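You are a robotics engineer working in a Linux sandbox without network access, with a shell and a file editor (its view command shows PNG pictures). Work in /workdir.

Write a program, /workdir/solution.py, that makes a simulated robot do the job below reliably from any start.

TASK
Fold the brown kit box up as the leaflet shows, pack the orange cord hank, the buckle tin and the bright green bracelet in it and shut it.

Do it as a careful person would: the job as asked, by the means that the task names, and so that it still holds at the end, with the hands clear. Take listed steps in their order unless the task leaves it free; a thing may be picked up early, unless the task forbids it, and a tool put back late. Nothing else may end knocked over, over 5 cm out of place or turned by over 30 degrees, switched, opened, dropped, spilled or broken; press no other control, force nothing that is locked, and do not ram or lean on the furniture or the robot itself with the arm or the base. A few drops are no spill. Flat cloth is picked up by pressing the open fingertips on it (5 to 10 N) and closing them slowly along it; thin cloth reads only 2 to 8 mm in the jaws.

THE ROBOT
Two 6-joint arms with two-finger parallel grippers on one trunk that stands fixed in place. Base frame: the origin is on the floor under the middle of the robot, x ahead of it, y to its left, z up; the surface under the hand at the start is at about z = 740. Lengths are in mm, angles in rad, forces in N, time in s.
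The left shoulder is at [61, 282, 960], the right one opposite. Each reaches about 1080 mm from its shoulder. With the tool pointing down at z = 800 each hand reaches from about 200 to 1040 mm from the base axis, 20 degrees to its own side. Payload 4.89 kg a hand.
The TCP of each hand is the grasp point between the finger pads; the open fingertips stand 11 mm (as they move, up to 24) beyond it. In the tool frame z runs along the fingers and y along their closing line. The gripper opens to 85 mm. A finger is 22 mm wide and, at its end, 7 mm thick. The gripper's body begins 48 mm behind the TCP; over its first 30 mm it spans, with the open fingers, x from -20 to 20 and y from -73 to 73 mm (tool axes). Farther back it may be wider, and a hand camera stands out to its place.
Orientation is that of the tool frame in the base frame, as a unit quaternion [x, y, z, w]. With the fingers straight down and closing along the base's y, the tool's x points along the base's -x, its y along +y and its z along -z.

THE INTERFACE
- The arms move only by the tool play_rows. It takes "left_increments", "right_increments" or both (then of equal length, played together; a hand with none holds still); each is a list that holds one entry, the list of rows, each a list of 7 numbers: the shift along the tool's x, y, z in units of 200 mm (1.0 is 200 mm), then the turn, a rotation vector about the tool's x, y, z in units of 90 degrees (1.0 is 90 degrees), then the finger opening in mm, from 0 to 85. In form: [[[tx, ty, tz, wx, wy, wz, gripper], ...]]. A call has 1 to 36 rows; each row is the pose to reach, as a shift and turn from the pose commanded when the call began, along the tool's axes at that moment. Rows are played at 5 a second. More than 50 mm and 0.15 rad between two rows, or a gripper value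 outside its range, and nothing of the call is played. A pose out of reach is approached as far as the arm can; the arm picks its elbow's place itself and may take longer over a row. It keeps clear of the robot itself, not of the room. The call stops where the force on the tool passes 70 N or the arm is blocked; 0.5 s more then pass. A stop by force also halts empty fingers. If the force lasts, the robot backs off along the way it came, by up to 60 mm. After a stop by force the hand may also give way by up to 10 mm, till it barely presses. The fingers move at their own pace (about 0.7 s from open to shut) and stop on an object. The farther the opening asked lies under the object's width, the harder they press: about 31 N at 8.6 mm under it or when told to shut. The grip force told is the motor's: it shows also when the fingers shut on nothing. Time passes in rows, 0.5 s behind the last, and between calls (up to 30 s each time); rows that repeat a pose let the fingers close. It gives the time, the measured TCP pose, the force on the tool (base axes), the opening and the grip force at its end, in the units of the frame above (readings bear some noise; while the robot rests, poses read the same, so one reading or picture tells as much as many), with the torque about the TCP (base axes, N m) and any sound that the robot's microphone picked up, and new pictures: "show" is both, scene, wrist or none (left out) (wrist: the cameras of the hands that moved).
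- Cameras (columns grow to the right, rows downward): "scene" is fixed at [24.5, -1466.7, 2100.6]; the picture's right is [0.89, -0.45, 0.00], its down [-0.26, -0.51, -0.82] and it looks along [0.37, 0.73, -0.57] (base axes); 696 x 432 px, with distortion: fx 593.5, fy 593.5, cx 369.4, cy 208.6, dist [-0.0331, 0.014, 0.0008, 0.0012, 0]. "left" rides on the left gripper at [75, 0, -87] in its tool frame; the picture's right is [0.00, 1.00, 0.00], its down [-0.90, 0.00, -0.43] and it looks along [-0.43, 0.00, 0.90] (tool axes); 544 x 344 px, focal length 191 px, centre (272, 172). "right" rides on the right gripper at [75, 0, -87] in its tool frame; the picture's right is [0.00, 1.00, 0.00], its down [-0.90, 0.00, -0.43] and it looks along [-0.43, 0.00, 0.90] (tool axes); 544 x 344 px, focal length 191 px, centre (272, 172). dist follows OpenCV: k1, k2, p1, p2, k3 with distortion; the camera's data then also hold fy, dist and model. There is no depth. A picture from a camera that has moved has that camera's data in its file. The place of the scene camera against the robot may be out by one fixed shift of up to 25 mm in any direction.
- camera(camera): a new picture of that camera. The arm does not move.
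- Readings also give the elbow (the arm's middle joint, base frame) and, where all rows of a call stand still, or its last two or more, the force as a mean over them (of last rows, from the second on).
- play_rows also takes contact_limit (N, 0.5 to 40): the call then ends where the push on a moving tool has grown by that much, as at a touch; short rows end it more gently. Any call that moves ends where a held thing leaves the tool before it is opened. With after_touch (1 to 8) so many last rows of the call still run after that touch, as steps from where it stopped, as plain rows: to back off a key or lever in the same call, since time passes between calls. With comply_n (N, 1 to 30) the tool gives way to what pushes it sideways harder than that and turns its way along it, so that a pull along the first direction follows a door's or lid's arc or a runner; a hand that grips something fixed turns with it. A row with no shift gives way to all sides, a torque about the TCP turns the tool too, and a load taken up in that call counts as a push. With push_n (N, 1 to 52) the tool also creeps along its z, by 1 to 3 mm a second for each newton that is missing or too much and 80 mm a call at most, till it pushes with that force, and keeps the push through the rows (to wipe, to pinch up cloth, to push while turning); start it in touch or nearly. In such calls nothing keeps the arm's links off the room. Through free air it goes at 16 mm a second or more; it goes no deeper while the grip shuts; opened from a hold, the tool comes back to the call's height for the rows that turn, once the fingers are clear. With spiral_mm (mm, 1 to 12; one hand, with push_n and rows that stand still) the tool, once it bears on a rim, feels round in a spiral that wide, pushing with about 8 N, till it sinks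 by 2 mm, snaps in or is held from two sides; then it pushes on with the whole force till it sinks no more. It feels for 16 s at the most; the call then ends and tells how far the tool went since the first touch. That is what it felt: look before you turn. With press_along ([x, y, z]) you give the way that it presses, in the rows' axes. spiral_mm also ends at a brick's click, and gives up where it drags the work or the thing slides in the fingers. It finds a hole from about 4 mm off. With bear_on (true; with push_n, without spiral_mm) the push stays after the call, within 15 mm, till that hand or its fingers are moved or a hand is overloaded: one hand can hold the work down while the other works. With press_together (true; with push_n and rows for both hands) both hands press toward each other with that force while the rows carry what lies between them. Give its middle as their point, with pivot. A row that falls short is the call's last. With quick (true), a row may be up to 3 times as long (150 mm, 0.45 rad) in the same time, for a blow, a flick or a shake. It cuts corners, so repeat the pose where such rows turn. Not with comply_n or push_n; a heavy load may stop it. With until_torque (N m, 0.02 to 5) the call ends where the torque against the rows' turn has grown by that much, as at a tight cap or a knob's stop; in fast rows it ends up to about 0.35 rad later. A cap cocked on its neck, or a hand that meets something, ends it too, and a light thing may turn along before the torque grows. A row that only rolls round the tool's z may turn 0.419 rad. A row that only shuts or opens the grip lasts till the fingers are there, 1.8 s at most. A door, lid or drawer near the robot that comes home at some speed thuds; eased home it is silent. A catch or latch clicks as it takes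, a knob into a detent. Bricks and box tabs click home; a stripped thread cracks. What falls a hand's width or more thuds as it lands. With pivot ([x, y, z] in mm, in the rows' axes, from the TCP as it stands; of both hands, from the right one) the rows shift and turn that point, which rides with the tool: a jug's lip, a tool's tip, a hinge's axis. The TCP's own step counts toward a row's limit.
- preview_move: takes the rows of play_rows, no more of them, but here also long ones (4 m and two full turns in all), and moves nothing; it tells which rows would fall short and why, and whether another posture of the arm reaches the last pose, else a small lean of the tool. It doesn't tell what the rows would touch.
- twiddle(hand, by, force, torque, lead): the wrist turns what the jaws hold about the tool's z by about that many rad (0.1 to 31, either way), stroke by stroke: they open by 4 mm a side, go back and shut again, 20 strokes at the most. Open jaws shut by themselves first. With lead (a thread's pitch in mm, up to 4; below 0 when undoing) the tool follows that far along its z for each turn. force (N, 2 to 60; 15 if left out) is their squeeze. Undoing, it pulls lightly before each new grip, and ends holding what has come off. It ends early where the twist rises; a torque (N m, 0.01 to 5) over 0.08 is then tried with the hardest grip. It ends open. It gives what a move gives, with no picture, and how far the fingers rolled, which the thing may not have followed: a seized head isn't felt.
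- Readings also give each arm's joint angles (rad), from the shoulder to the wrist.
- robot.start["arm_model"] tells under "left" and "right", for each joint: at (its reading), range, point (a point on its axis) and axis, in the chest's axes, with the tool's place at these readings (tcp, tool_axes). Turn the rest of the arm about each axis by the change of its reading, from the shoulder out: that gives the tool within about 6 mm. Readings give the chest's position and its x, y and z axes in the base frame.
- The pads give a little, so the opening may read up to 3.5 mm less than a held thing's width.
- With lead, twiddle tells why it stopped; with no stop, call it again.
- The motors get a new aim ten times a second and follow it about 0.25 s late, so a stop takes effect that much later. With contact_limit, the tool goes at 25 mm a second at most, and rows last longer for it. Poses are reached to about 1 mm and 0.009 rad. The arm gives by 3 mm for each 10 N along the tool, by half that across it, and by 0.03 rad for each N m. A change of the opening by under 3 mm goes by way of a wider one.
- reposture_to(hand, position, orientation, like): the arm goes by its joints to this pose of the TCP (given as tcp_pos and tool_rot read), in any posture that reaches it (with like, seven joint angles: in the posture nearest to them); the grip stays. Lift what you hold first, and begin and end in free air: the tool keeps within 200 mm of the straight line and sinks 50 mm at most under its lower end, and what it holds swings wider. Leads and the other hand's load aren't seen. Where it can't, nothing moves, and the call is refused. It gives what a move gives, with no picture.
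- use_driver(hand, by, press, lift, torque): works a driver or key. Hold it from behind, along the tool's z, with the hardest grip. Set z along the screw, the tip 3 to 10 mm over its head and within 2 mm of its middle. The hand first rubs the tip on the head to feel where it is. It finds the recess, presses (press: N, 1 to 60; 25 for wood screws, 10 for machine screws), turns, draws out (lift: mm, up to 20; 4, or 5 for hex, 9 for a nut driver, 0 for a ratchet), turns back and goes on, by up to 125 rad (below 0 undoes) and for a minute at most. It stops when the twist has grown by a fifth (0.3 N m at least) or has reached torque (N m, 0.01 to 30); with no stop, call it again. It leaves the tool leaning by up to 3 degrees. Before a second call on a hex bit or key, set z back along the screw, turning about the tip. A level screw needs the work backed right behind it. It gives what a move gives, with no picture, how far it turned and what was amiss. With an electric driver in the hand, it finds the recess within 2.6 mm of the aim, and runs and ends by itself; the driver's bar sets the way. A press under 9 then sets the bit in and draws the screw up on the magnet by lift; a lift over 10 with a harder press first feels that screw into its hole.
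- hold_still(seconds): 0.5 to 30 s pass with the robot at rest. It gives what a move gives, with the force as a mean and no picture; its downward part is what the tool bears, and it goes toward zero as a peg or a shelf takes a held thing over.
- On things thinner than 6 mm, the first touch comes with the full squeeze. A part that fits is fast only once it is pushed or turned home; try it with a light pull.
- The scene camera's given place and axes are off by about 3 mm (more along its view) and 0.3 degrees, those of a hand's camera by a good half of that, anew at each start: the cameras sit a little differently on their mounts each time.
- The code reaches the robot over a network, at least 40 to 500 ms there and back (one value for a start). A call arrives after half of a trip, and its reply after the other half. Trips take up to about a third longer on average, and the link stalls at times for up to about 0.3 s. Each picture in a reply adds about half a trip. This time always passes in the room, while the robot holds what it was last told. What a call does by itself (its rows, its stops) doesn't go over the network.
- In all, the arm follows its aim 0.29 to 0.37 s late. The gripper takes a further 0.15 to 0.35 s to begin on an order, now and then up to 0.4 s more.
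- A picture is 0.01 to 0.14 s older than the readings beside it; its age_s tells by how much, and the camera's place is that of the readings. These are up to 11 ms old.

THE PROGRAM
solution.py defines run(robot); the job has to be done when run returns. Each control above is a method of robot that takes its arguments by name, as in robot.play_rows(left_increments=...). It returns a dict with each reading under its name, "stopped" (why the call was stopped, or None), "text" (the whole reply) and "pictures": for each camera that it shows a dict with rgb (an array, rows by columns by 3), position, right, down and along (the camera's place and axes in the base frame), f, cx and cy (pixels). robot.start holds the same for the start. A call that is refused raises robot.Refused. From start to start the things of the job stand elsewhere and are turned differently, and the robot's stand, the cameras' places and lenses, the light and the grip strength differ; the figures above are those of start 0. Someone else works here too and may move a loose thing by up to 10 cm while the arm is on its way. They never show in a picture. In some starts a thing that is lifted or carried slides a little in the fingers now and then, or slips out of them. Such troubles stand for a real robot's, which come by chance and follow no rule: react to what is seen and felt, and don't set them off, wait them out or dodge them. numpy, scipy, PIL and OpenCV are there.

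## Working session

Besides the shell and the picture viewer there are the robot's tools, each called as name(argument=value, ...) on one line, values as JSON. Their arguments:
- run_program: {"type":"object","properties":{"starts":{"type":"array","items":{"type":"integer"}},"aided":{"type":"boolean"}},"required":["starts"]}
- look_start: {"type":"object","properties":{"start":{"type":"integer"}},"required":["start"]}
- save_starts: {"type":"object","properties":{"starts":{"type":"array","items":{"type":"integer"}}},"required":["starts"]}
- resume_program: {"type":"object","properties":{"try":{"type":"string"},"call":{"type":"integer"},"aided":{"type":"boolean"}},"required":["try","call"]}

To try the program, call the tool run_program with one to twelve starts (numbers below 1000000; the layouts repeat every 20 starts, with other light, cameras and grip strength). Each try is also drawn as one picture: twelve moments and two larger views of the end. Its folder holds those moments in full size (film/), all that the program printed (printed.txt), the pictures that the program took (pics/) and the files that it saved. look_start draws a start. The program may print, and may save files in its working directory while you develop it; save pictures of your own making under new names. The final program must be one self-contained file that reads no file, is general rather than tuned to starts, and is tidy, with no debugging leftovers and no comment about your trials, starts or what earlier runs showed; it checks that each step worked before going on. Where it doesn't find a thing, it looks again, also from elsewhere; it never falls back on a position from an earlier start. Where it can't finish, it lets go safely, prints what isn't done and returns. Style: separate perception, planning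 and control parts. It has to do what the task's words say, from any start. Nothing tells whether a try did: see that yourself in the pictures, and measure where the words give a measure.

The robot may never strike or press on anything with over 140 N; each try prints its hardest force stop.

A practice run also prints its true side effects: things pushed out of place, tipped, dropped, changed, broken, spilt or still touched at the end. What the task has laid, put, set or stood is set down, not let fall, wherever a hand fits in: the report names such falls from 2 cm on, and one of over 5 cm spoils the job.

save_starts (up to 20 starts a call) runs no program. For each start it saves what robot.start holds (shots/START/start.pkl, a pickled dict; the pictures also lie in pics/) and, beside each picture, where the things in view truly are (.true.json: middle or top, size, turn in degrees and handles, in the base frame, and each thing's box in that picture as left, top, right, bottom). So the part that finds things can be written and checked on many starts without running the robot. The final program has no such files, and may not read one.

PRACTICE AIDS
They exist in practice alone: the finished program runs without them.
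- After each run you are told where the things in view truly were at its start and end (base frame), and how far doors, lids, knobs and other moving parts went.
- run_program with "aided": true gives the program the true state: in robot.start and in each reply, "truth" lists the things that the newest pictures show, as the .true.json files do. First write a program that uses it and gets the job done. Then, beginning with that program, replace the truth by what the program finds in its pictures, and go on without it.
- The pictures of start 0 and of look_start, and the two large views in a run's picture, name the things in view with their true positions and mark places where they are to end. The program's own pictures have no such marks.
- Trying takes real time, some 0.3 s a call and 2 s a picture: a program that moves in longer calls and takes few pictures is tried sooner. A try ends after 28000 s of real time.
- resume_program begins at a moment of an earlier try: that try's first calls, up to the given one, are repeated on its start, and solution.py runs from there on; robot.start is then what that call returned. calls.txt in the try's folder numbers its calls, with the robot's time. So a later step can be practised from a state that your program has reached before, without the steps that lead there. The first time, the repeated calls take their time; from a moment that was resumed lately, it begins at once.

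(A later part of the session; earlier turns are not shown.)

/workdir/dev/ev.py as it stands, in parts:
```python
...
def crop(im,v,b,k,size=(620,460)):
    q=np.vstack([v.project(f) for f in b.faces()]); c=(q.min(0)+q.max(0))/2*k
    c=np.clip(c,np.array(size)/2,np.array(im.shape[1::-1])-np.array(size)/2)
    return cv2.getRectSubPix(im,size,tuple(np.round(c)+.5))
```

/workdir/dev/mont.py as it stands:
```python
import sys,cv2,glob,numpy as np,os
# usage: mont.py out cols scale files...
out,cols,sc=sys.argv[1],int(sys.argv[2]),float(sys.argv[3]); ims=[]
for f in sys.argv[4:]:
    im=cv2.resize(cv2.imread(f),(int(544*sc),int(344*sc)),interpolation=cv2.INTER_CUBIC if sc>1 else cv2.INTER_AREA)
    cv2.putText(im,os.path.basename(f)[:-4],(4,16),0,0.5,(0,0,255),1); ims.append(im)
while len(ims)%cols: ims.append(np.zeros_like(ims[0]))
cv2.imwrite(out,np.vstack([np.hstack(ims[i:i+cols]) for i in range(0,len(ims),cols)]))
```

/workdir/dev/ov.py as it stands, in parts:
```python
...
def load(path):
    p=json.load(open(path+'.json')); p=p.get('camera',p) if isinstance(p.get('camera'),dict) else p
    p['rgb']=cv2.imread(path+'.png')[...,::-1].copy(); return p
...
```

```bash
cd /workdir && cat src/s2_planning.py
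```

```text
# ======================================================================================
# Planning: where to work, how to grasp, and the fingers' paths
# ======================================================================================

GIVE = 0.45             # how far the arm yields, mm per N
GRIP_HEIGHT = 4.5       # of the fingertips over what a gripped thing lies on
PLACES = {'hank': (-10.0, 48.0), 'tin': (-42.0, -10.0), 'bracelet': (36.0, -10.0)}    # in the box, in packing order
WORK_AREAS = ((175, -190, 315), (40, -330, 350))    # half width, least and greatest v that the hands need
BLANK_AREA = (140, -185, 312)
LID_SPAN = 70.0         # the opening with which the fingers straddle the lid and the back wall

# A panel that is folded on its own: where along its crease it is caught and where pressed over,
# how far over (card springs back), at what radius, and the angles between which it should then rest.
Fold = namedtuple('Fold', 'name caught pressed over radius least rest')
SIDES = [Fold(side_name(su), 30, 40, 152, 36, 80, 90) for su in (NEAR, FAR)]
LID_FOLDS = [*(Fold(wing_name(su), 205, 220, 160, 30, 85, 94) for su in (NEAR, FAR)),
             Fold('flap', 0, 0, 105, 30, 45, 60)]
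# The front wall, its top and the inner wall, as they may be found after rolling them.
FRONT_LOCKED, FRONT_LOOSE = (90, 90, 90), [(50, 50, 40), (26, 32, 1), (0, 0, 0)]
# The back wall, the lid and the flap, as they may be found while the box is being shut.
FLAP_IN, FLAP_OUT = [(87, 87, 91), (89, 82, 95), (88, 76, 100)], [(90, 72, 55), (88, 80, 55), (87, 66, 60)]
LID_SHUT, LID_SPRUNG = (87, 93, 88), [(51, 52, 65), (45, 21, 57)]
Grasp = namedtuple('Grasp', 'hand pose heading lean sway short')


class Reach:
    """Tells which poses an arm can take without stretching out or meeting the wall that
    stands behind the table's left end."""
    ELBOW, FOREARM_END = 3, 4

    def __init__(self, start, table):
        self.model, self.table = start['arm_model'], table
        self.chest, self.chest_axes = np.array(start['chest position']), np.array(start['chest axes']).T

    def chain(self, hand, angles):
        """The TCP, the tool's axes, and the joints' points and axes at these joint angles."""
        model, R, shift, points, axes = self.model[hand], self.chest_axes, self.chest, [], []
        for point, axis, at, angle in zip(model['point'], model['axis'], model['at'], angles):
            points.append(R @ point + shift)
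            axes.append(R @ axis)
            turn = rotation(axes[-1], np.degrees(angle - at))
            R, shift = turn @ R, turn @ (shift - points[-1]) + points[-1]
        return R @ model['tcp'] + shift, R @ np.transpose(model['tool_axes']), np.array(points), np.array(axes)

    def allows(self, hand, pose):
        angles, limits = np.array(self.model[hand]['at']), np.array(self.model[hand]['range'])
        limits[self.ELBOW, 0], limits[-1] = 0.3, (-np.inf, np.inf)
        worst = np.inf
        for _ in range(60):
            p, R, points, axes = self.chain(hand, angles)
            error = np.concatenate([(pose.p - p) / 300, Rot.from_matrix(pose.R @ R.T).as_rotvec()])
            size = np.linalg.norm(error)
            if size < 2e-3:
                return abs(wrap(np.degrees(angles[-1]))) < 160 and points[self.FOREARM_END, 1] < self.table.left_end - 30
            if size > 0.99 * worst:
                break
            worst, slopes = size, np.vstack([np.cross(axes, p - points).T / 300, axes.T])
            step = slopes.T @ np.linalg.solve(slopes @ slopes.T + 1e-3 * np.eye(6), error)
            angles = np.clip(angles + step * min(1, 0.4 / np.abs(step).max()), *limits.T)
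        return False

    def first(self, hand, poses):
        """The first of these poses that the arm can take, else the last."""
        return next((pose for pose in poses if self.allows(hand, pose)), poses[-1])


def viewpoint(target, height, heading=180.0, lean=0.0, sway=0.0):
    """Shut fingers, with the camera `height` over `target` and seeing it clear of them."""
    R = tool_axes(heading, lean, sway)
    sight = R @ [-sind(8), 0, cosd(8)]
    return Pose(target + sight * height / sight[2] - R @ CAMERA, R)


def overview(hand, table_z):
    return Pose.at_tip(np.array([600, 230 * SIDE[hand], table_z + 430]), tool_axes(180, 15))


def work_place(table, box):
    """Where both arms reach all round the box: across the robot's front, close to it."""
    origin = [max(678, table.near_edge + 66), min(0, table.left_end - 535), table.z]
    return Box(origin, 90 * box.flip, box.folds)


def slide_steps(box, goal, count=16):
    return [Box(box.origin + (goal.origin - box.origin) * part, box.heading + wrap(goal.heading - box.heading) * part)
            for part in np.linspace(0, 1, count + 1)]


def slide_route(box, home):
    """Home by way of a place nearer the robot: friction lets the blank turn only while it travels."""
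    nearer = Box(home.point(-30, 0), home.heading)
    return slide_steps(box, nearer) + slide_steps(nearer, home, 6)[1:]


def in_the_way(centre, radius, box, home):
    """Whether a thing here would be met by the hands at work, or by the blank as it slides home."""
    def meets(place, half_width, least, greatest):
        u, v, _ = place.local(centre)
        return np.hypot(max(abs(u) - half_width, 0), max(least - v, v - greatest, 0)) < radius

    return (any(meets(home, *area) for area in WORK_AREAS)
            or any(meets(place, *BLANK_AREA) for place in slide_steps(box, home, 6)))


def obstacles(table, box, things):
    """Points that the gripper has to keep clear of."""
    points = [edge_points(box)[0][0], *(table.clutter + UP * z for z in (10, 50, 90))]
    for thing in things:
        kind = KINDS[thing.name]
        points.append([thing.centre + UP * kind.height + towards(thing.heading) * kind.length / 2 * cosd(a)
                       + towards(thing.heading + 90) * kind.width / 2 * sind(a) for a in range(0, 360, 20)])
    return np.vstack(points)


def intrusion(pose, points):
    """How deep the deepest of these points lies in the gripper or its camera; below 0 if none does."""
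    x, y, z = ((points - pose.p) @ pose.R).T
    depth = tip_reach(pose.grip) - z
    half_x = np.interp(depth, [44, 45, 87, 88], [HALF_X, 20, 20, 40])
    half_y = np.minimum(pose.grip / 2 + np.interp(depth, [0, 37, 50, 87], [HALF_Y, 14, 32, 62]), 75)
    body = np.min([depth, half_x - np.abs(x), half_y - np.abs(y)], axis=0)
    camera = np.min([CAMERA[2] + 18 - z, 28 - np.abs(x - CAMERA[0]), 28 - np.abs(y)], axis=0)
    return max(body.max(), camera.max())


def gripping_pose(name, centre, heading, lean, sway, short, opening):
    """The tool around a thing that lies at `centre`, its fingers as low as they may go; leaning
    fingers may stop `short` of its middle."""
    kind, R = KINDS[name], tool_axes(heading, lean, sway)
    low = max(GRIP_HEIGHT, 2 + HALF_X * abs(R[2, 0]) + (opening / 2 + 2) * abs(R[2, 1]))
    middle = centre + UP * kind.height / 2 + np.sign(lean) * short * towards(heading)
    tip = middle + R[:, 2] * (low - kind.height / 2) / R[2, 2]
    return Pose(tip - tip_reach(kind.width) * R[:, 2], R, opening)


def hovering(pose):
    """Drawn back from a grasp and wide open, so that the camera sees the thing whole."""
    return pose.moved(-65 * pose.R[:, 2]).gripping(85)


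def plan_grasp(thing, reach, points):
    """The most upright grasp that an arm reaches and that leaves room round the gripper."""
    kind = KINDS[thing.name]
    if thing.name == 'hank':
        headings = [(thing.heading + end + off, abs(off)) for end in (0, 180) for off in (0, -15, 15, -30, 30)]
    else:
        headings = [(heading, 0) for heading in range(0, 360, 15)]
    leans = [(lean, 0) for lean in range(-50, 41, 10)]
    leans += [(lean, share * kind.length) for lean in (-50, 40) for share in (0.1, 0.2)]
    options = sorted(
        (abs(lean) + 0.5 * max(lean, 0) + 2.5 * abs(sway) + 0.7 * off + 4 * short + 0.02 * abs(wrap(heading - 180)),
         heading, lean, sway, short)
        for (heading, off), (lean, short), sway in itertools.product(headings, leans, (0, -8, 8, -16, 16)))
    hand = 'left' if thing.centre[1] > 0 else 'right'
    across_it = kind.width if thing.name == 'hank' else kind.length
    for spare, room in ((22, 8), (10, 0), (8, -6)):
        for _, *way in options:
            pose = gripping_pose(thing.name, thing.centre, *way, min(85, across_it + spare))
            if intrusion(pose, points) < -room and reach.allows(hand, pose) and reach.allows(hand, hovering(pose)):
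                return Grasp(hand, pose, *way)
    raise Setback(f'the {thing.name} lies where no hand can take it')


def parking_spot(thing, grasp, reach, table, box, home, others):
    """The nearest free place that is out of the way and from which the thing is taken up upright."""
    radius = KINDS[thing.name].length / 2
    spots = [np.array([x, y * SIDE[grasp.hand], table.z]) for x in range(640, 980, 20) for y in range(120, 520, 20)]
    for gap, spot in itertools.product((45, 20), sorted(spots, key=lambda spot: np.linalg.norm(spot - thing.centre))):
        clear = (table.margin(spot) > radius + gap and not in_the_way(spot, radius + gap / 3, box, home)
                 and np.all(np.linalg.norm(table.clutter - spot, axis=1) > radius + gap + 20)
                 and all(np.linalg.norm(other.centre - spot) > radius + gap + KINDS[other.name].length / 2 for other in others))
        if clear and all(reach.allows(grasp.hand, hovering(gripping_pose(thing.name, spot + shift, *turn, 0)))
                         for shift, turn in ((0, grasp[2:]), ([15, 15, 0], (180, 0, 0, 0)))):
            return spot
    raise Setback(f'there is no free place for the {thing.name}')


def carry_route(box, start, end):
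    """Points for a carried thing's underside: low over the table, round the raised lid on its far
    side, and over the walls."""
    over, low, outside = RIM + 8, 30.0, 200.0
    (u0, v0, _), (u1, v1, _) = box.local(start), box.local(end)
    lifted = box.point(u0, v0, over if abs(u0) < 160 and -140 < v0 < 240 else low)
    if v0 < -140:
        return [lifted, box.point(u1, -140, low), box.point(u1, -140, over), box.point(u1, v1, over)]
    if abs(u0) < 90 and abs(v0) < 75:
        return [lifted, box.point(u1, v1, over)]
    height = lifted[2] - box.origin[2]
    round_lid = [box.point(outside, v0, height), box.point(outside, 65, height)] if v0 > 65 else []
    return [lifted, *round_lid, box.point(155, 0, height), box.point(155, 0, over), box.point(u1, v1, over)]


def lies_packed(box, thing):
    """Whether the thing lies within the walls and clear of where the wings and the flap come down."""
    kind, (u, v, _), turn = KINDS[thing.name], box.local(thing.centre), thing.heading - box.heading
    half_u = np.hypot(kind.length * sind(turn), kind.width * cosd(turn)) / 2
    half_v = np.hypot(kind.length * cosd(turn), kind.width * sind(turn)) / 2
    return abs(u) + half_u < 77 and -53 < v - half_v and v + half_v < 77


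def pressing(pose, force):
    return pose.moved(-UP * GIVE * force)


def holder(box, hand, v, z=CARD, lean=35.0, sway=0.0):
    """Shut fingers that lean away from the other hand, their lower edge on the box's middle line."""
    toward = 1 if hand == box.front_hand else -1
    R = box.tool(90 * toward, -lean, sway * toward)
    return Pose.at_tip(box.point(0, v, z) + HALF_X * R[:, 0] + UP * HALF_Y * abs(R[2, 1]), R)


def pusher(box, v, z, lean):
    """The front hand's shut fingers, their leading edge at (v, z)."""
    R = box.tool(90, -lean)
    return Pose.at_tip(box.point(0, v, z) - HALF_X * R[:, 0], R)


def straddle(box, first, second):
    """Open fingers on the box's middle line with their tips at two points (v, z), the lesser v first."""
    first, second = np.array(first, float), np.array(second, float)
    R = box.tool(180, 0, heading_of(second - first))
    return Pose.at_tip(box.point(0, *(first + second) / 2), R, np.linalg.norm(second - first))


class Crease:
    """A crease whose panel lay flat, worked at one place `along` it; `length` is the card beyond it."""

    def __init__(self, box, name, along=0.0, length=None):
        panel = PANELS[name]
        self.box, self.heading, self.out = box, panel.out, box.axes @ towards(panel.out)
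        self.hinge = box.point(*((panel.hinge[0], along) if panel.hinge[0] else panel.hinge), CARD / 2)
        self.length = length or np.max((np.array(panel.outline) - panel.hinge) @ towards(panel.out)[:2])

    def point(self, radius, angle, off=CARD / 2):
        """A point `radius` along the panel folded by `angle`, `off` outside its middle plane."""
        return (self.hinge + self.out * (radius * cosd(angle) + off * sind(angle))
                + UP * (radius * sind(angle) - off * cosd(angle)))

    def finger(self, contact, lean=0.0):
        """Shut fingers, camera outward, with their leading edge at `contact`."""
        R = self.box.tool(self.heading, lean)
        return Pose.at_tip(contact + HALF_X * R[:, 0], R)

    def lifting(self, bite, below, angles):
        """The fingers, pushed `bite` into the cut edge, take it round the crease."""
        return [self.finger(self.point(self.length - bite, angle) - UP * below) for angle in angles]

    def pushing_over(self, start, over, radius):
        """The fingers get under a panel that rests at `start` and press it over to `over`."""
        if start < 45:
            path = [self.finger(self.point(self.length + 8, 0, -3))]
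            for angle in np.linspace(start, 72, 5):
                contact = self.point(self.length, angle) - UP * (self.length * sind(72) - 0.62 * radius)
                path.append(self.finger(np.maximum(contact, [-np.inf, -np.inf, self.box.origin[2] + 4])))
        else:
            path = [self.finger(self.point(radius + 6, 30))]
        return path + [self.finger(self.point(np.interp(angle, [90, 130], [0.65 * radius, radius]), angle))
                       for angle in (90, *np.linspace(105, over, 7))]

    def letting_up(self, over, radius):
        path = [self.finger(self.point(radius, angle)) for angle in np.linspace(over, min(over, 110), 4)]
        clear = self.finger(self.point(radius + 5, 45, CARD))
        return path + [clear, clear.moved(UP * 60)]


def ear_sweep(box, su, sv):
    """The shut fingers come from outside and swing an ear in, round its upright crease."""
    outward = 15 if su == FAR else 22
    path = []
    for angle in (-55, *np.linspace(-45, 78, 10)):
        radius, z = np.interp(angle, [-45, 20], [38, 40]), np.interp(angle, [40, 78], [12, 21])
        off = CARD / 2 + HALF_X * abs(sind(angle)) + HALF_Y * abs(cosd(angle))
        tip = box.point(su * (87 - radius * sind(angle) + off * cosd(angle)),
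                        sv * (73.3 + radius * cosd(angle) + off * sind(angle)), z)
        path.append(Pose.at_tip(tip, box.tool(90 * sv, 0, -su * sv * np.interp(angle, [36, 78], [outward, 0]))))
    return path


def ear_pinch(box, su, sv, gap):
    """Two paths: the fingers open, clear of the ear's crease, and go astride the side wall; then
    they squeeze the ear toward it to `gap`."""
    def inner_pad(u, v, z, opening):
        return Pose.at_tip(box.point(su * (u + opening / 2), sv * v, z), box.tool(90 * sv), opening)

    astride = [inner_pad(51, 95, 24, opening) for opening in (20, 40, 62, 62, 62)]
    astride += [inner_pad(51, 70, 30, 62), inner_pad(52, 48, 30, 62)]
    squeeze = [inner_pad(np.interp(opening, [gap, 35, 62], [87.5 - gap, 56, 52]), 48, 26, opening)
               for opening in (50, 35, 22, gap)]
    return astride, squeeze


def front_states(box, *states):
    return [box.folded(dict(zip(('front wall', 'wall top', 'inner wall'), state))) for state in states]


def rolling_paths(box):
    """Three paths. The upper of the open fingers lands far out on the inner wall and keeps to that
    spot, as it would curl if it had to slide: it draws the front wall up, then rolls the inner wall
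    in while the lower finger keeps the wall upright. Last they squeeze the two together, rising."""
    def on_inner_wall(angle):
        return np.array([-69.7, 48.5]) + 36 * towards(90 - angle)[:2] + CARD / 2 * towards(180 - angle)[:2]

    draw = [straddle(box, upper - 47 * towards(44)[:2], upper) for upper in ((-185, 48), (-139, 53), (-113, 69), (-84, 74.5))]
    draw.append(straddle(box, (-88, 33), (-56, 67.5)))
    roll = [straddle(box, (-79.5, 26), (-38.5, 55)),
            *(straddle(box, (-79, z), on_inner_wall(angle)) for z, angle in ((23, 105), (22, 122), (19, 140))),
            straddle(box, (-78.5, 15), (-48.5, 15))]
    squeeze = [straddle(box, (-78, z), (-78 + max(opening, 10), z)).gripping(opening)
               for opening, z in ((24, 14), (18, 15), (12, 17), (0, 20), (0, 23), (0, 26))]
    return draw, roll, squeeze


def tab_settling(box):
    """Two paths: the fingers close lightly on the rolled wall; then they rub down it, so that its
    tabs find their slots."""
    def astride(z, opening):
        return straddle(box, (-78, z), (-68, z)).gripping(opening)

    return [astride(28, 16), astride(28, 7.5)], [astride(19, 7.5)]


def on_lid(back_wall, lid, radius, off=CARD / 2):
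    """The (v, z) of a point `radius` along the lid's outside, at these folds."""
    slope = back_wall + lid
    return ([76.5, CARD / 2] + 47.2 * towards(back_wall)[:2] + radius * towards(slope)[:2] + off * towards(slope - 90)[:2])


def lid_end(box):
    return on_lid(box.folds['back wall'], box.folds['lid'], 142.9, 0)


def flap_pinch(box, back_wall, opening, out=0.0):
    """The fingers round the standing flap, with the back wall folded this far."""
    R = box.tool(180, 0, back_wall / 2)
    return Pose.at_tip(box.point(0, *on_lid(back_wall, box.folds['lid'], 142.9, 0)) - (13 + out) * R[:, 2], R, opening)


def lid_bending_paths(box):
    """Four paths: the shut fingers get behind the lid, push the back wall upright, bend the lid
    forward, and let it spring back."""
    crease = Crease(box, 'back wall')
    approach = [crease.finger(box.point(0, 280, 200)), crease.finger(box.point(0, 262, 75), 15)]
    push = [crease.finger(box.point(0, 232, 70), 32)]
    push += [crease.finger(crease.point(168, angle), np.interp(angle, [55, 88], [35, 15])) for angle in np.linspace(30, 88, 8)]
    bend = [crease.finger(box.point(0, *on_lid(90, lid, 115)), 15) for lid in (15, 30, 46)]
    leave = [crease.finger(box.point(0, v, z), 15) for v, z in ((70, 160), (150, 150), (235, 130), (235, 230))]
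    return approach, push, bend, leave


def lid_approach(box):
    """The open fingers come from behind: the upper one for the lid, the lower for the back wall."""
    return [straddle(box, (v, z), np.array([v, z]) + LID_SPAN * towards(-slant)[:2]) for v, z, slant in (
        (245, 230, 0), (240, 110, 15), (195, 74, 38), (150, 80, 48), (115, 89, 52), (85, 93, 56))]


def lid_straddle(box, lid, lower=(76.5, 38.0)):
    """One finger keeps the back wall upright while the other bends the lid to this angle."""
    to_hinge = on_lid(90, lid, 0) - lower
    ahead = to_hinge @ towards(90 + lid)[:2]
    return straddle(box, on_lid(90, lid, np.sqrt(ahead ** 2 + LID_SPAN ** 2 - to_hinge @ to_hinge) - ahead), lower)


def lid_states(box, *states):
    return [box.folded(dict(zip(('back wall', 'lid', 'flap'), state))) for state in states]


def flap_sweep(box):
    """From the foot of the front wall, the shut fingers rise before the flap's tip and take it in
    over the rim. They sink with it as it swings, since it would bind if it had to slide on them."""
    return [pusher(box, -86, 44, 25), *(pusher(box, v, z, 15) for v, z in (
        (-98, 58), (-98, 67), (-89, 66), (-78, 60), (-68, 57.5), (-60, 57)))]


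def edge_margin(table, box):
    """How far the folded box stands within the table's near edge."""
    return min(box.point(-88, v)[0] for v in (-78, 78)) - table.near_edge


def shoving_path(box, distance):
    """From beside the near side, the shut fingers push the box this far off and leave it."""
    return [Crease(box, 'near side').finger(box.point(u, 0, 22)) for u in (-108, distance - 88, distance - 108)]
```

```bash
cd /workdir && ls runs/061_start103/pics | tail -30; sed -n 372,412p runs/061_start103/calls.txt | cut -c1-220; cat dev/pic.py
```

```text
423_right.json
423_right.png
427_right.json
427_right.png
442_left.json
442_left.png
454_left.json
454_left.png
455_right.json
455_right.png
456_left.json
456_left.png
457_right.json
457_right.png
465_left.json
465_left.png
466_right.json
466_right.png
470_right.json
470_right.png
487_left.json
487_left.png
496_left.json
496_left.png
497_right.json
497_right.png
508_left.json
508_left.png
509_right.json
509_right.png
372 884.0 s play_rows
373 884.3 s camera
374 887.2 s play_rows
375 888.3 s play_rows
376 891.2 s play_rows
377 894.8 s play_rows
378 898.1 s play_rows
379 900.9 s play_rows
380 903.0 s play_rows
381 906.0 s play_rows
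382 913.8 s play_rows
383 917.1 s play_rows
384 919.5 s play_rows
385 921.8 s play_rows
386 924.9 s play_rows
387 925.2 s camera
388 927.5 s play_rows
389 928.6 s play_rows
390 932.7 s play_rows
391 934.3 s hold_still
392 935.6 s play_rows
393 938.6 s play_rows
394 942.3 s play_rows
395 944.4 s play_rows
396 947.8 s play_rows
397 951.9 s play_rows
398 957.6 s hold_still
399 957.9 s camera
400 958.4 s camera
401 959.4 s camera
402 959.9 s camera
403 963.2 s play_rows
404 964.5 s play_rows
405 967.0 s play_rows
406 968.0 s play_rows
407 972.4 s play_rows
408 973.5 s play_rows
409 973.8 s camera
410 974.2 s camera
411 975.9 s play_rows
412 978.8 s play_rows
import sys,pickle,glob,os
# pic.py cols scale run:n ...   (first picture at or after call n)
out=[]
for a in sys.argv[3:]:
    run,n=a.split(':'); L=[e for e in pickle.load(open(f'/workdir/runs/{run}/log.pkl','rb')) if 'cam' in e]
    fs=sorted(f for f in glob.glob(f'/workdir/runs/{run}/pics/*.png') if '/000_' not in f); assert len(fs)==len(L),(len(fs),len(L))
    out.append(next(f for e,f in zip(L,fs) if e['n']>=int(n)))
print(out); os.system(f'python3 /workdir/dev/mont.py /workdir/tmp/m.png {sys.argv[1]} {sys.argv[2]} '+' '.join(out))
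```

```bash
cd /workdir && python3 dev/pic.py 2 1.4 061_start103:387 061_start103:399 061_start103:400 061_start104:385; python3 - <<'E'
import pickle
L=pickle.load(open('/workdir/runs/061_start103/log.pkl','rb'))
for e in L:
    if 384<=e['n']<=395: print({k:(v if not hasattr(v,'shape') else v.shape) for k,v in e.items() if k not in('rgb',)}.keys())
E
```

```text
dict_keys(['n', 'cam', 'truth'])Traceback (most recent call last):
  File "/workdir/dev/pic.py", line 7, in <module>
    out.append(next(f for e,f in zip(L,fs) if e['n']>=int(n)))
               ~~~~^^^^^^^^^^^^^^^^^^^^^^^^^^^^^^^^^^^^^^^^^^
StopIteration
```

View /workdir/tmp/m.png

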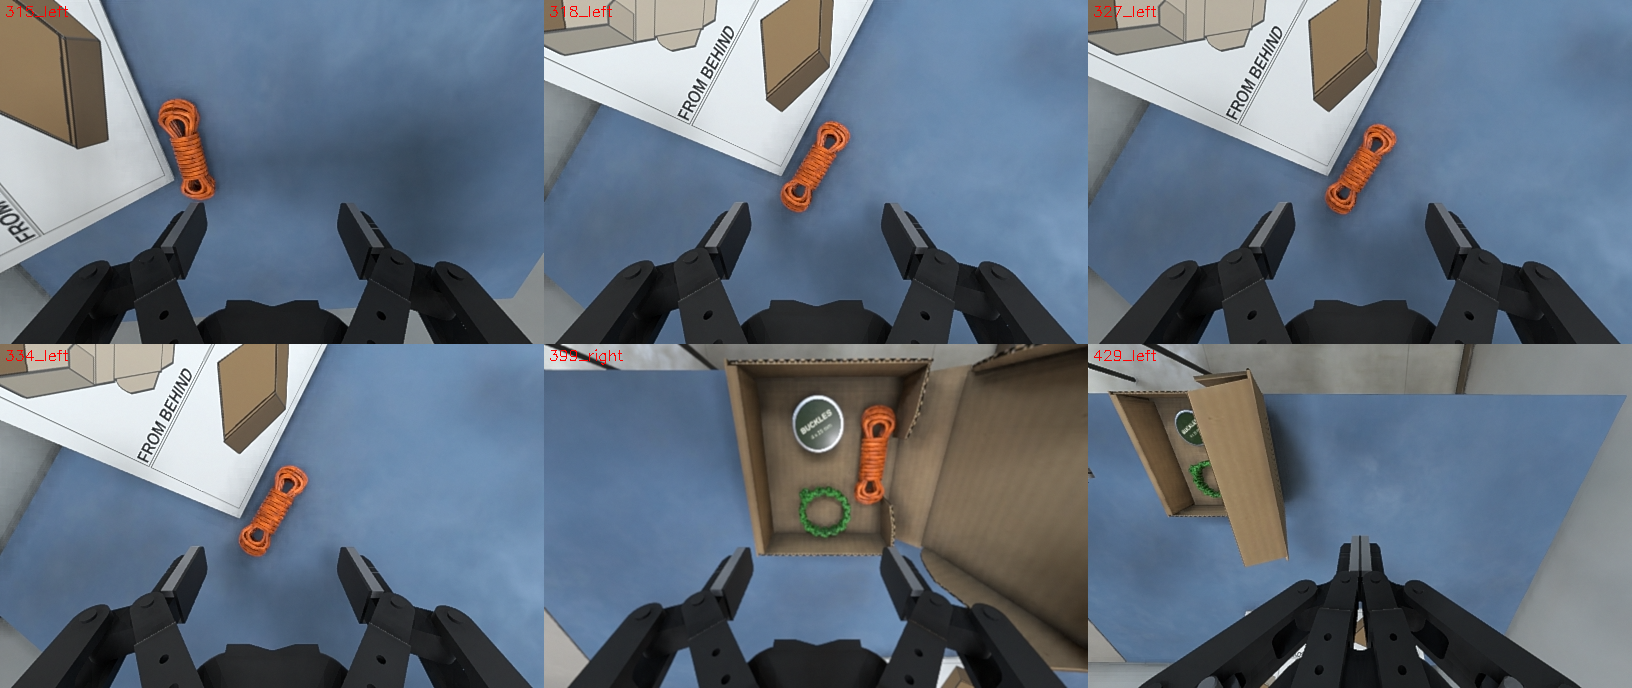

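```bash
cd /workdir && python3 dev/pic.py 3 1 061_start103:373 061_start103:387 061_start103:399 061_start103:400 061_start103:409 061_start103:414; cat src/z_debug.py
```

```text
['/workdir/runs/061_start103/pics/427_right.png', '/workdir/runs/061_start103/pics/442_left.png', '/workdir/runs/061_start103/pics/454_left.png', '/workdir/runs/061_start103/pics/455_right.png', '/workdir/runs/061_start103/pics/465_left.png', '/workdir/runs/061_start103/pics/470_right.png']


# ---- DEV ONLY ----
import time as _time, traceback as _tb, pickle as _pk
np.set_printoptions(precision=1, suppress=True, linewidth=200)
class D:
    T = {}; now = {}; n = 0; log = []; clock = 0; pics = 0
_NAMES = {'hank': 'orange cord hank', 'tin': 'buckle tin', 'bracelet': 'bright green bracelet'}
_out = open('dbg.txt', 'w')
def _p(*a): print(f'#{D.n} {D.clock:.0f}s', *a, file=_out, flush=True)
def _sh(k): return ''.join(w[0] for w in k.split()) if len(k.split()) > 1 else k
def _ang(): return ' '.join(f"{_sh(k)}={t['now']:.0f}" for k, t in sorted(D.now.items()) if 'now' in t and abs(t['now']) > 2)
class _Robot:
    def __init__(self, robot): self._r = robot; self.start = robot.start; self.Refused = robot.Refused
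    def __getattr__(self, k):
        def call(**a):
            o = getattr(self._r, k)(**a); D.n += 1; D.clock = o.get('clock', D.clock)
            if o.get('truth'):
                D.now = {t['name'].replace('brown kit box ', '').replace('brown kit box', 'box'): t for t in o['truth']}; D.T.update(D.now)
            if k == 'camera': D.log.append(dict(n=D.n, cam=a['camera'], truth=D.now if o.get('truth') else None))
            head = ' '.join(l for l in o['text'].split('clock:')[0].strip().split('\n') if 'joints allow' not in l) if k == 'play_rows' else ''
            tail = [l for l in o['text'].split('\n') if 'heard' in l]
            st = o.get('stopped') or ''
            if head or tail or (st and 'as was asked' not in st): _p('>>', head[:150], *tail, st.split(';')[0][11:120])
            return o
        return call
def _wrap(cls, name, after):
    f = getattr(cls, name)
    def g(self, *a, **k):
        try: r = f(self, *a, **k)
        except Setback as e:
            if not hasattr(e, 'told'): e.told = 1; _p('!!', name, e)
            raise
        after(self, r, *a, **k); return r
    setattr(cls, name, g)
_lb = locate_box
def locate_box(views, box, loose=()):
    b, q = _lb(views, box, loose); s = ''
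    D.log.append(dict(n=D.n, fit=[v.hand for v in views], guess=(box.origin, box.heading, box.folds), got=(b.origin, b.heading, b.folds), loose=loose, mounts={v.hand: v.mount.copy() for v in views}))
    if 'box' in D.now:
        t = D.now['box']; s = f"err{(b.axes.T @ (b.origin - t['centre']))[:2]} {wrap(b.heading - 90 - t['yaw']):.1f} t{t['tilt']}"
    _p('box', ''.join(v.hand[0] for v in views), b.origin[:2], f'{b.heading:.1f} q{q:.2f}', s, *[f'{_sh(k)}:{b.folds[k]:.0f}' for k in loose], '|' + _ang() if loose else '')
    return b, q
_fo = fold_by_outline
def fold_by_outline(views, box, name, angles):
    a = _fo(views, box, name, angles); _p('ear', _sh(name), a, '|', _ang()); return a
_ft = find_thing
def find_thing(view, name, z, near=None, **k):
    t = _ft(view, name, z, near, **k); tr = D.now.get(_NAMES[name])
    if near is not None or t is None:
        _p('thing', name, view.hand[0], None if t is None else t.centre[:2], '' if not tr else f"true {tr['centre']} tilt{tr['tilt']}" if t is None else f"err{t.centre[:2] - tr['centre'][:2]} z{tr['centre'][2]:.0f} tilt{tr['tilt']}" + (f" {wrap(t.heading - tr['yaw'], 180):.0f}" if name == 'hank' else ''))
    return t
_wrap(Job, 'survey', lambda j, r: _p('table', j.table.near_edge, j.table.left_end, len(j.table.clutter), {n: t.centre[:2] for n, t in j.things.items()}))
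_wrap(Job, 'pick', lambda j, r, name: _p('picked', name, r.hand, np.round(r[2:]), 'w', j.arms.width(r.hand)))
_wrap(Job, 'feel_table', lambda j, r: _p('felt %.2f' % j.table_z))
_wrap(Job, 'calibrate', lambda j, r: _p('calib', j.box.origin, '%.2f' % j.box.heading, *[np.round(m * [1, 1, 1, 10, 10, 10], 1) for m in j.eyes.mounts.values()]))
for _n in ('fold', 'fold_ear', 'lift_front', 'roll_front', 'bend_back', 'tuck', 'press_lid', 'put', 'set_down', 'carry'): _wrap(Job, _n, lambda j, r, *a, **k: None)
D.trace = None
def _traced(name, cam):
    f = getattr(Job, name)
    def g(self, *a, **k):
        D.trace = (self, cam); _p('--', name)
        try: return f(self, *a, **k)
        finally: D.trace = None
    setattr(Job, name, g)
_play = Arms.play
def _tplay(self, paths, **k):
    r = _play(self, paths, **k)
    if D.trace:
        j, cam = D.trace; b = j.box; last = self.last; s = ''
        for h in HANDS:
            m = self.measured(h)
            if h in paths or np.linalg.norm(self.force(h)) > 1.5: s += f" {'F' if h == b.front_hand else 'B'}{'*' if h in paths else ''}{b.local(m.p + tip_reach(self.width(h)) * m.R[:, 2])[1:]} f{(b.axes.T @ self.force(h))[1:]} w{self.width(h):.1f}"
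        if cam and min(self.aim[h].tip[2] for h in paths) < 940:
            self.robot.camera(camera=getattr(b, cam)); t = D.now.get('box')
            s += ' | ' + ' '.join(f"{_sh(k)}={t['now']:.0f}" for k, t in sorted(D.now.items()) if k in D.show) + (f" box{b.local(t['centre'])[:2]} t{t['tilt']}" if t else '')
        _p(s)
    return r
Arms.play = _tplay
D.show = ('front wall', 'wall top', 'inner wall', 'back wall', 'lid', 'lid flap')
_run = run
def run(robot):
    try: _run(_Robot(robot))
    except Exception: print(_tb.format_exc()[-1500:])
    _pk.dump(D.log, open('log.pkl', 'wb')); _p('end', _ang(), 'cpu %.0f' % _time.process_time())
```

View /workdir/tmp/m.png

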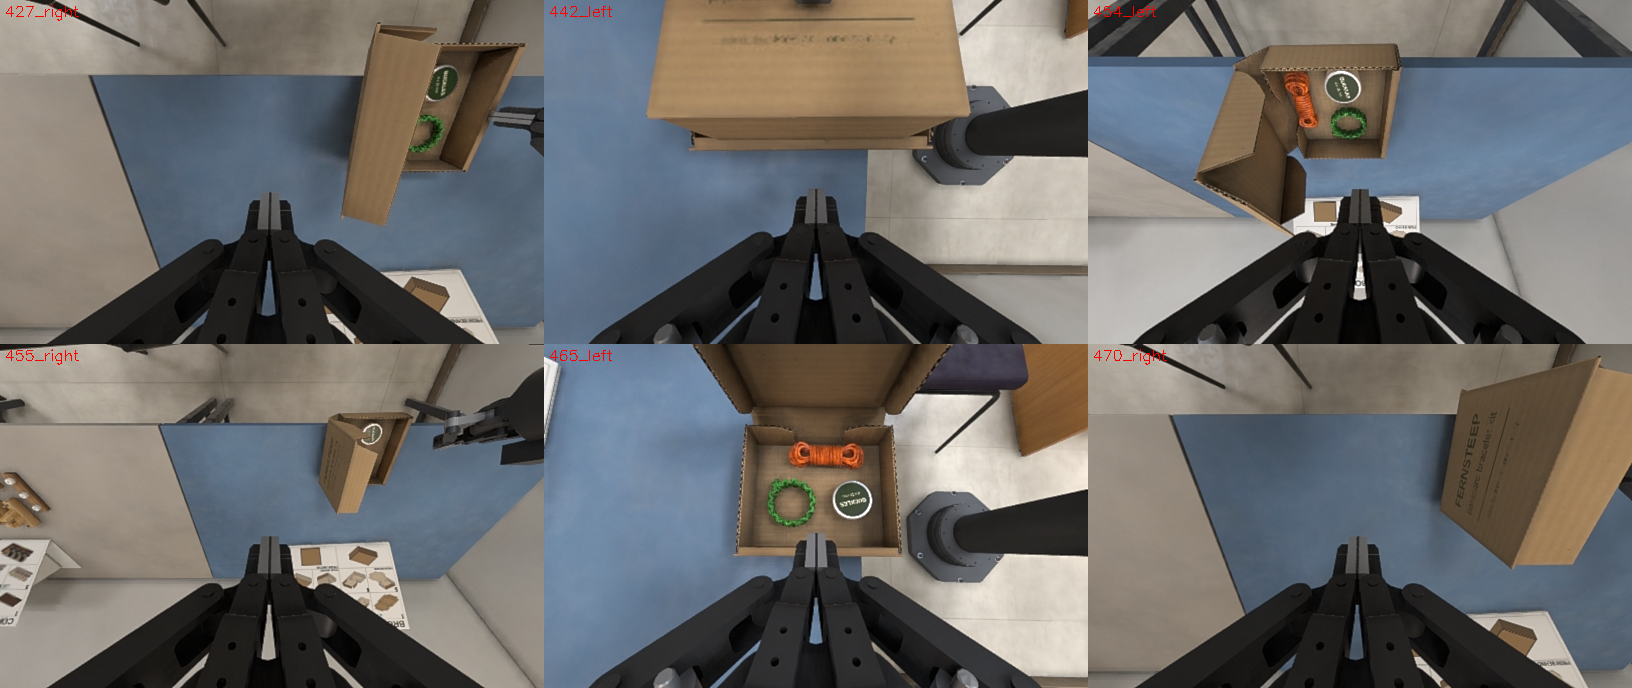

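```bash
cd /workdir && python3 - <<'E'
from PIL import Image
import glob,pickle
ims=[Image.open(f'runs/061_start103/pics/{n}_left.png').crop((80,0,460,190)).resize((760,380),Image.LANCZOS) for n in (442,487)]
for run in ('061_start104','061_start105','061_start106','061_start107'):
    fs=sorted(f for f in glob.glob(f'runs/{run}/pics/*.png'))
    # tuck picture is followed by is_shut pairs
    import json
    best=[f for f in fs if json.load(open(f[:-4]+'.json')).get('position',[0,0,1e4])[2]<960][-1:]
    print(run,best)
    ims+= [Image.open(f).crop((80,0,460,190)).resize((760,380),Image.LANCZOS) for f in best]
m=Image.new('RGB',(1520,380*((len(ims)+1)//2)))
for i,im in enumerate(ims): m.paste(im,(760*(i%2),380*(i//2)))
m.save('tmp/m.png')
E
```

```text
061_start104 ['runs/061_start104/pics/411_right.png']
061_start105 ['runs/061_start105/pics/375_right.png']
061_start106 ['runs/061_start106/pics/402_left.png']
061_start107 ['runs/061_start107/pics/380_left.png']
```

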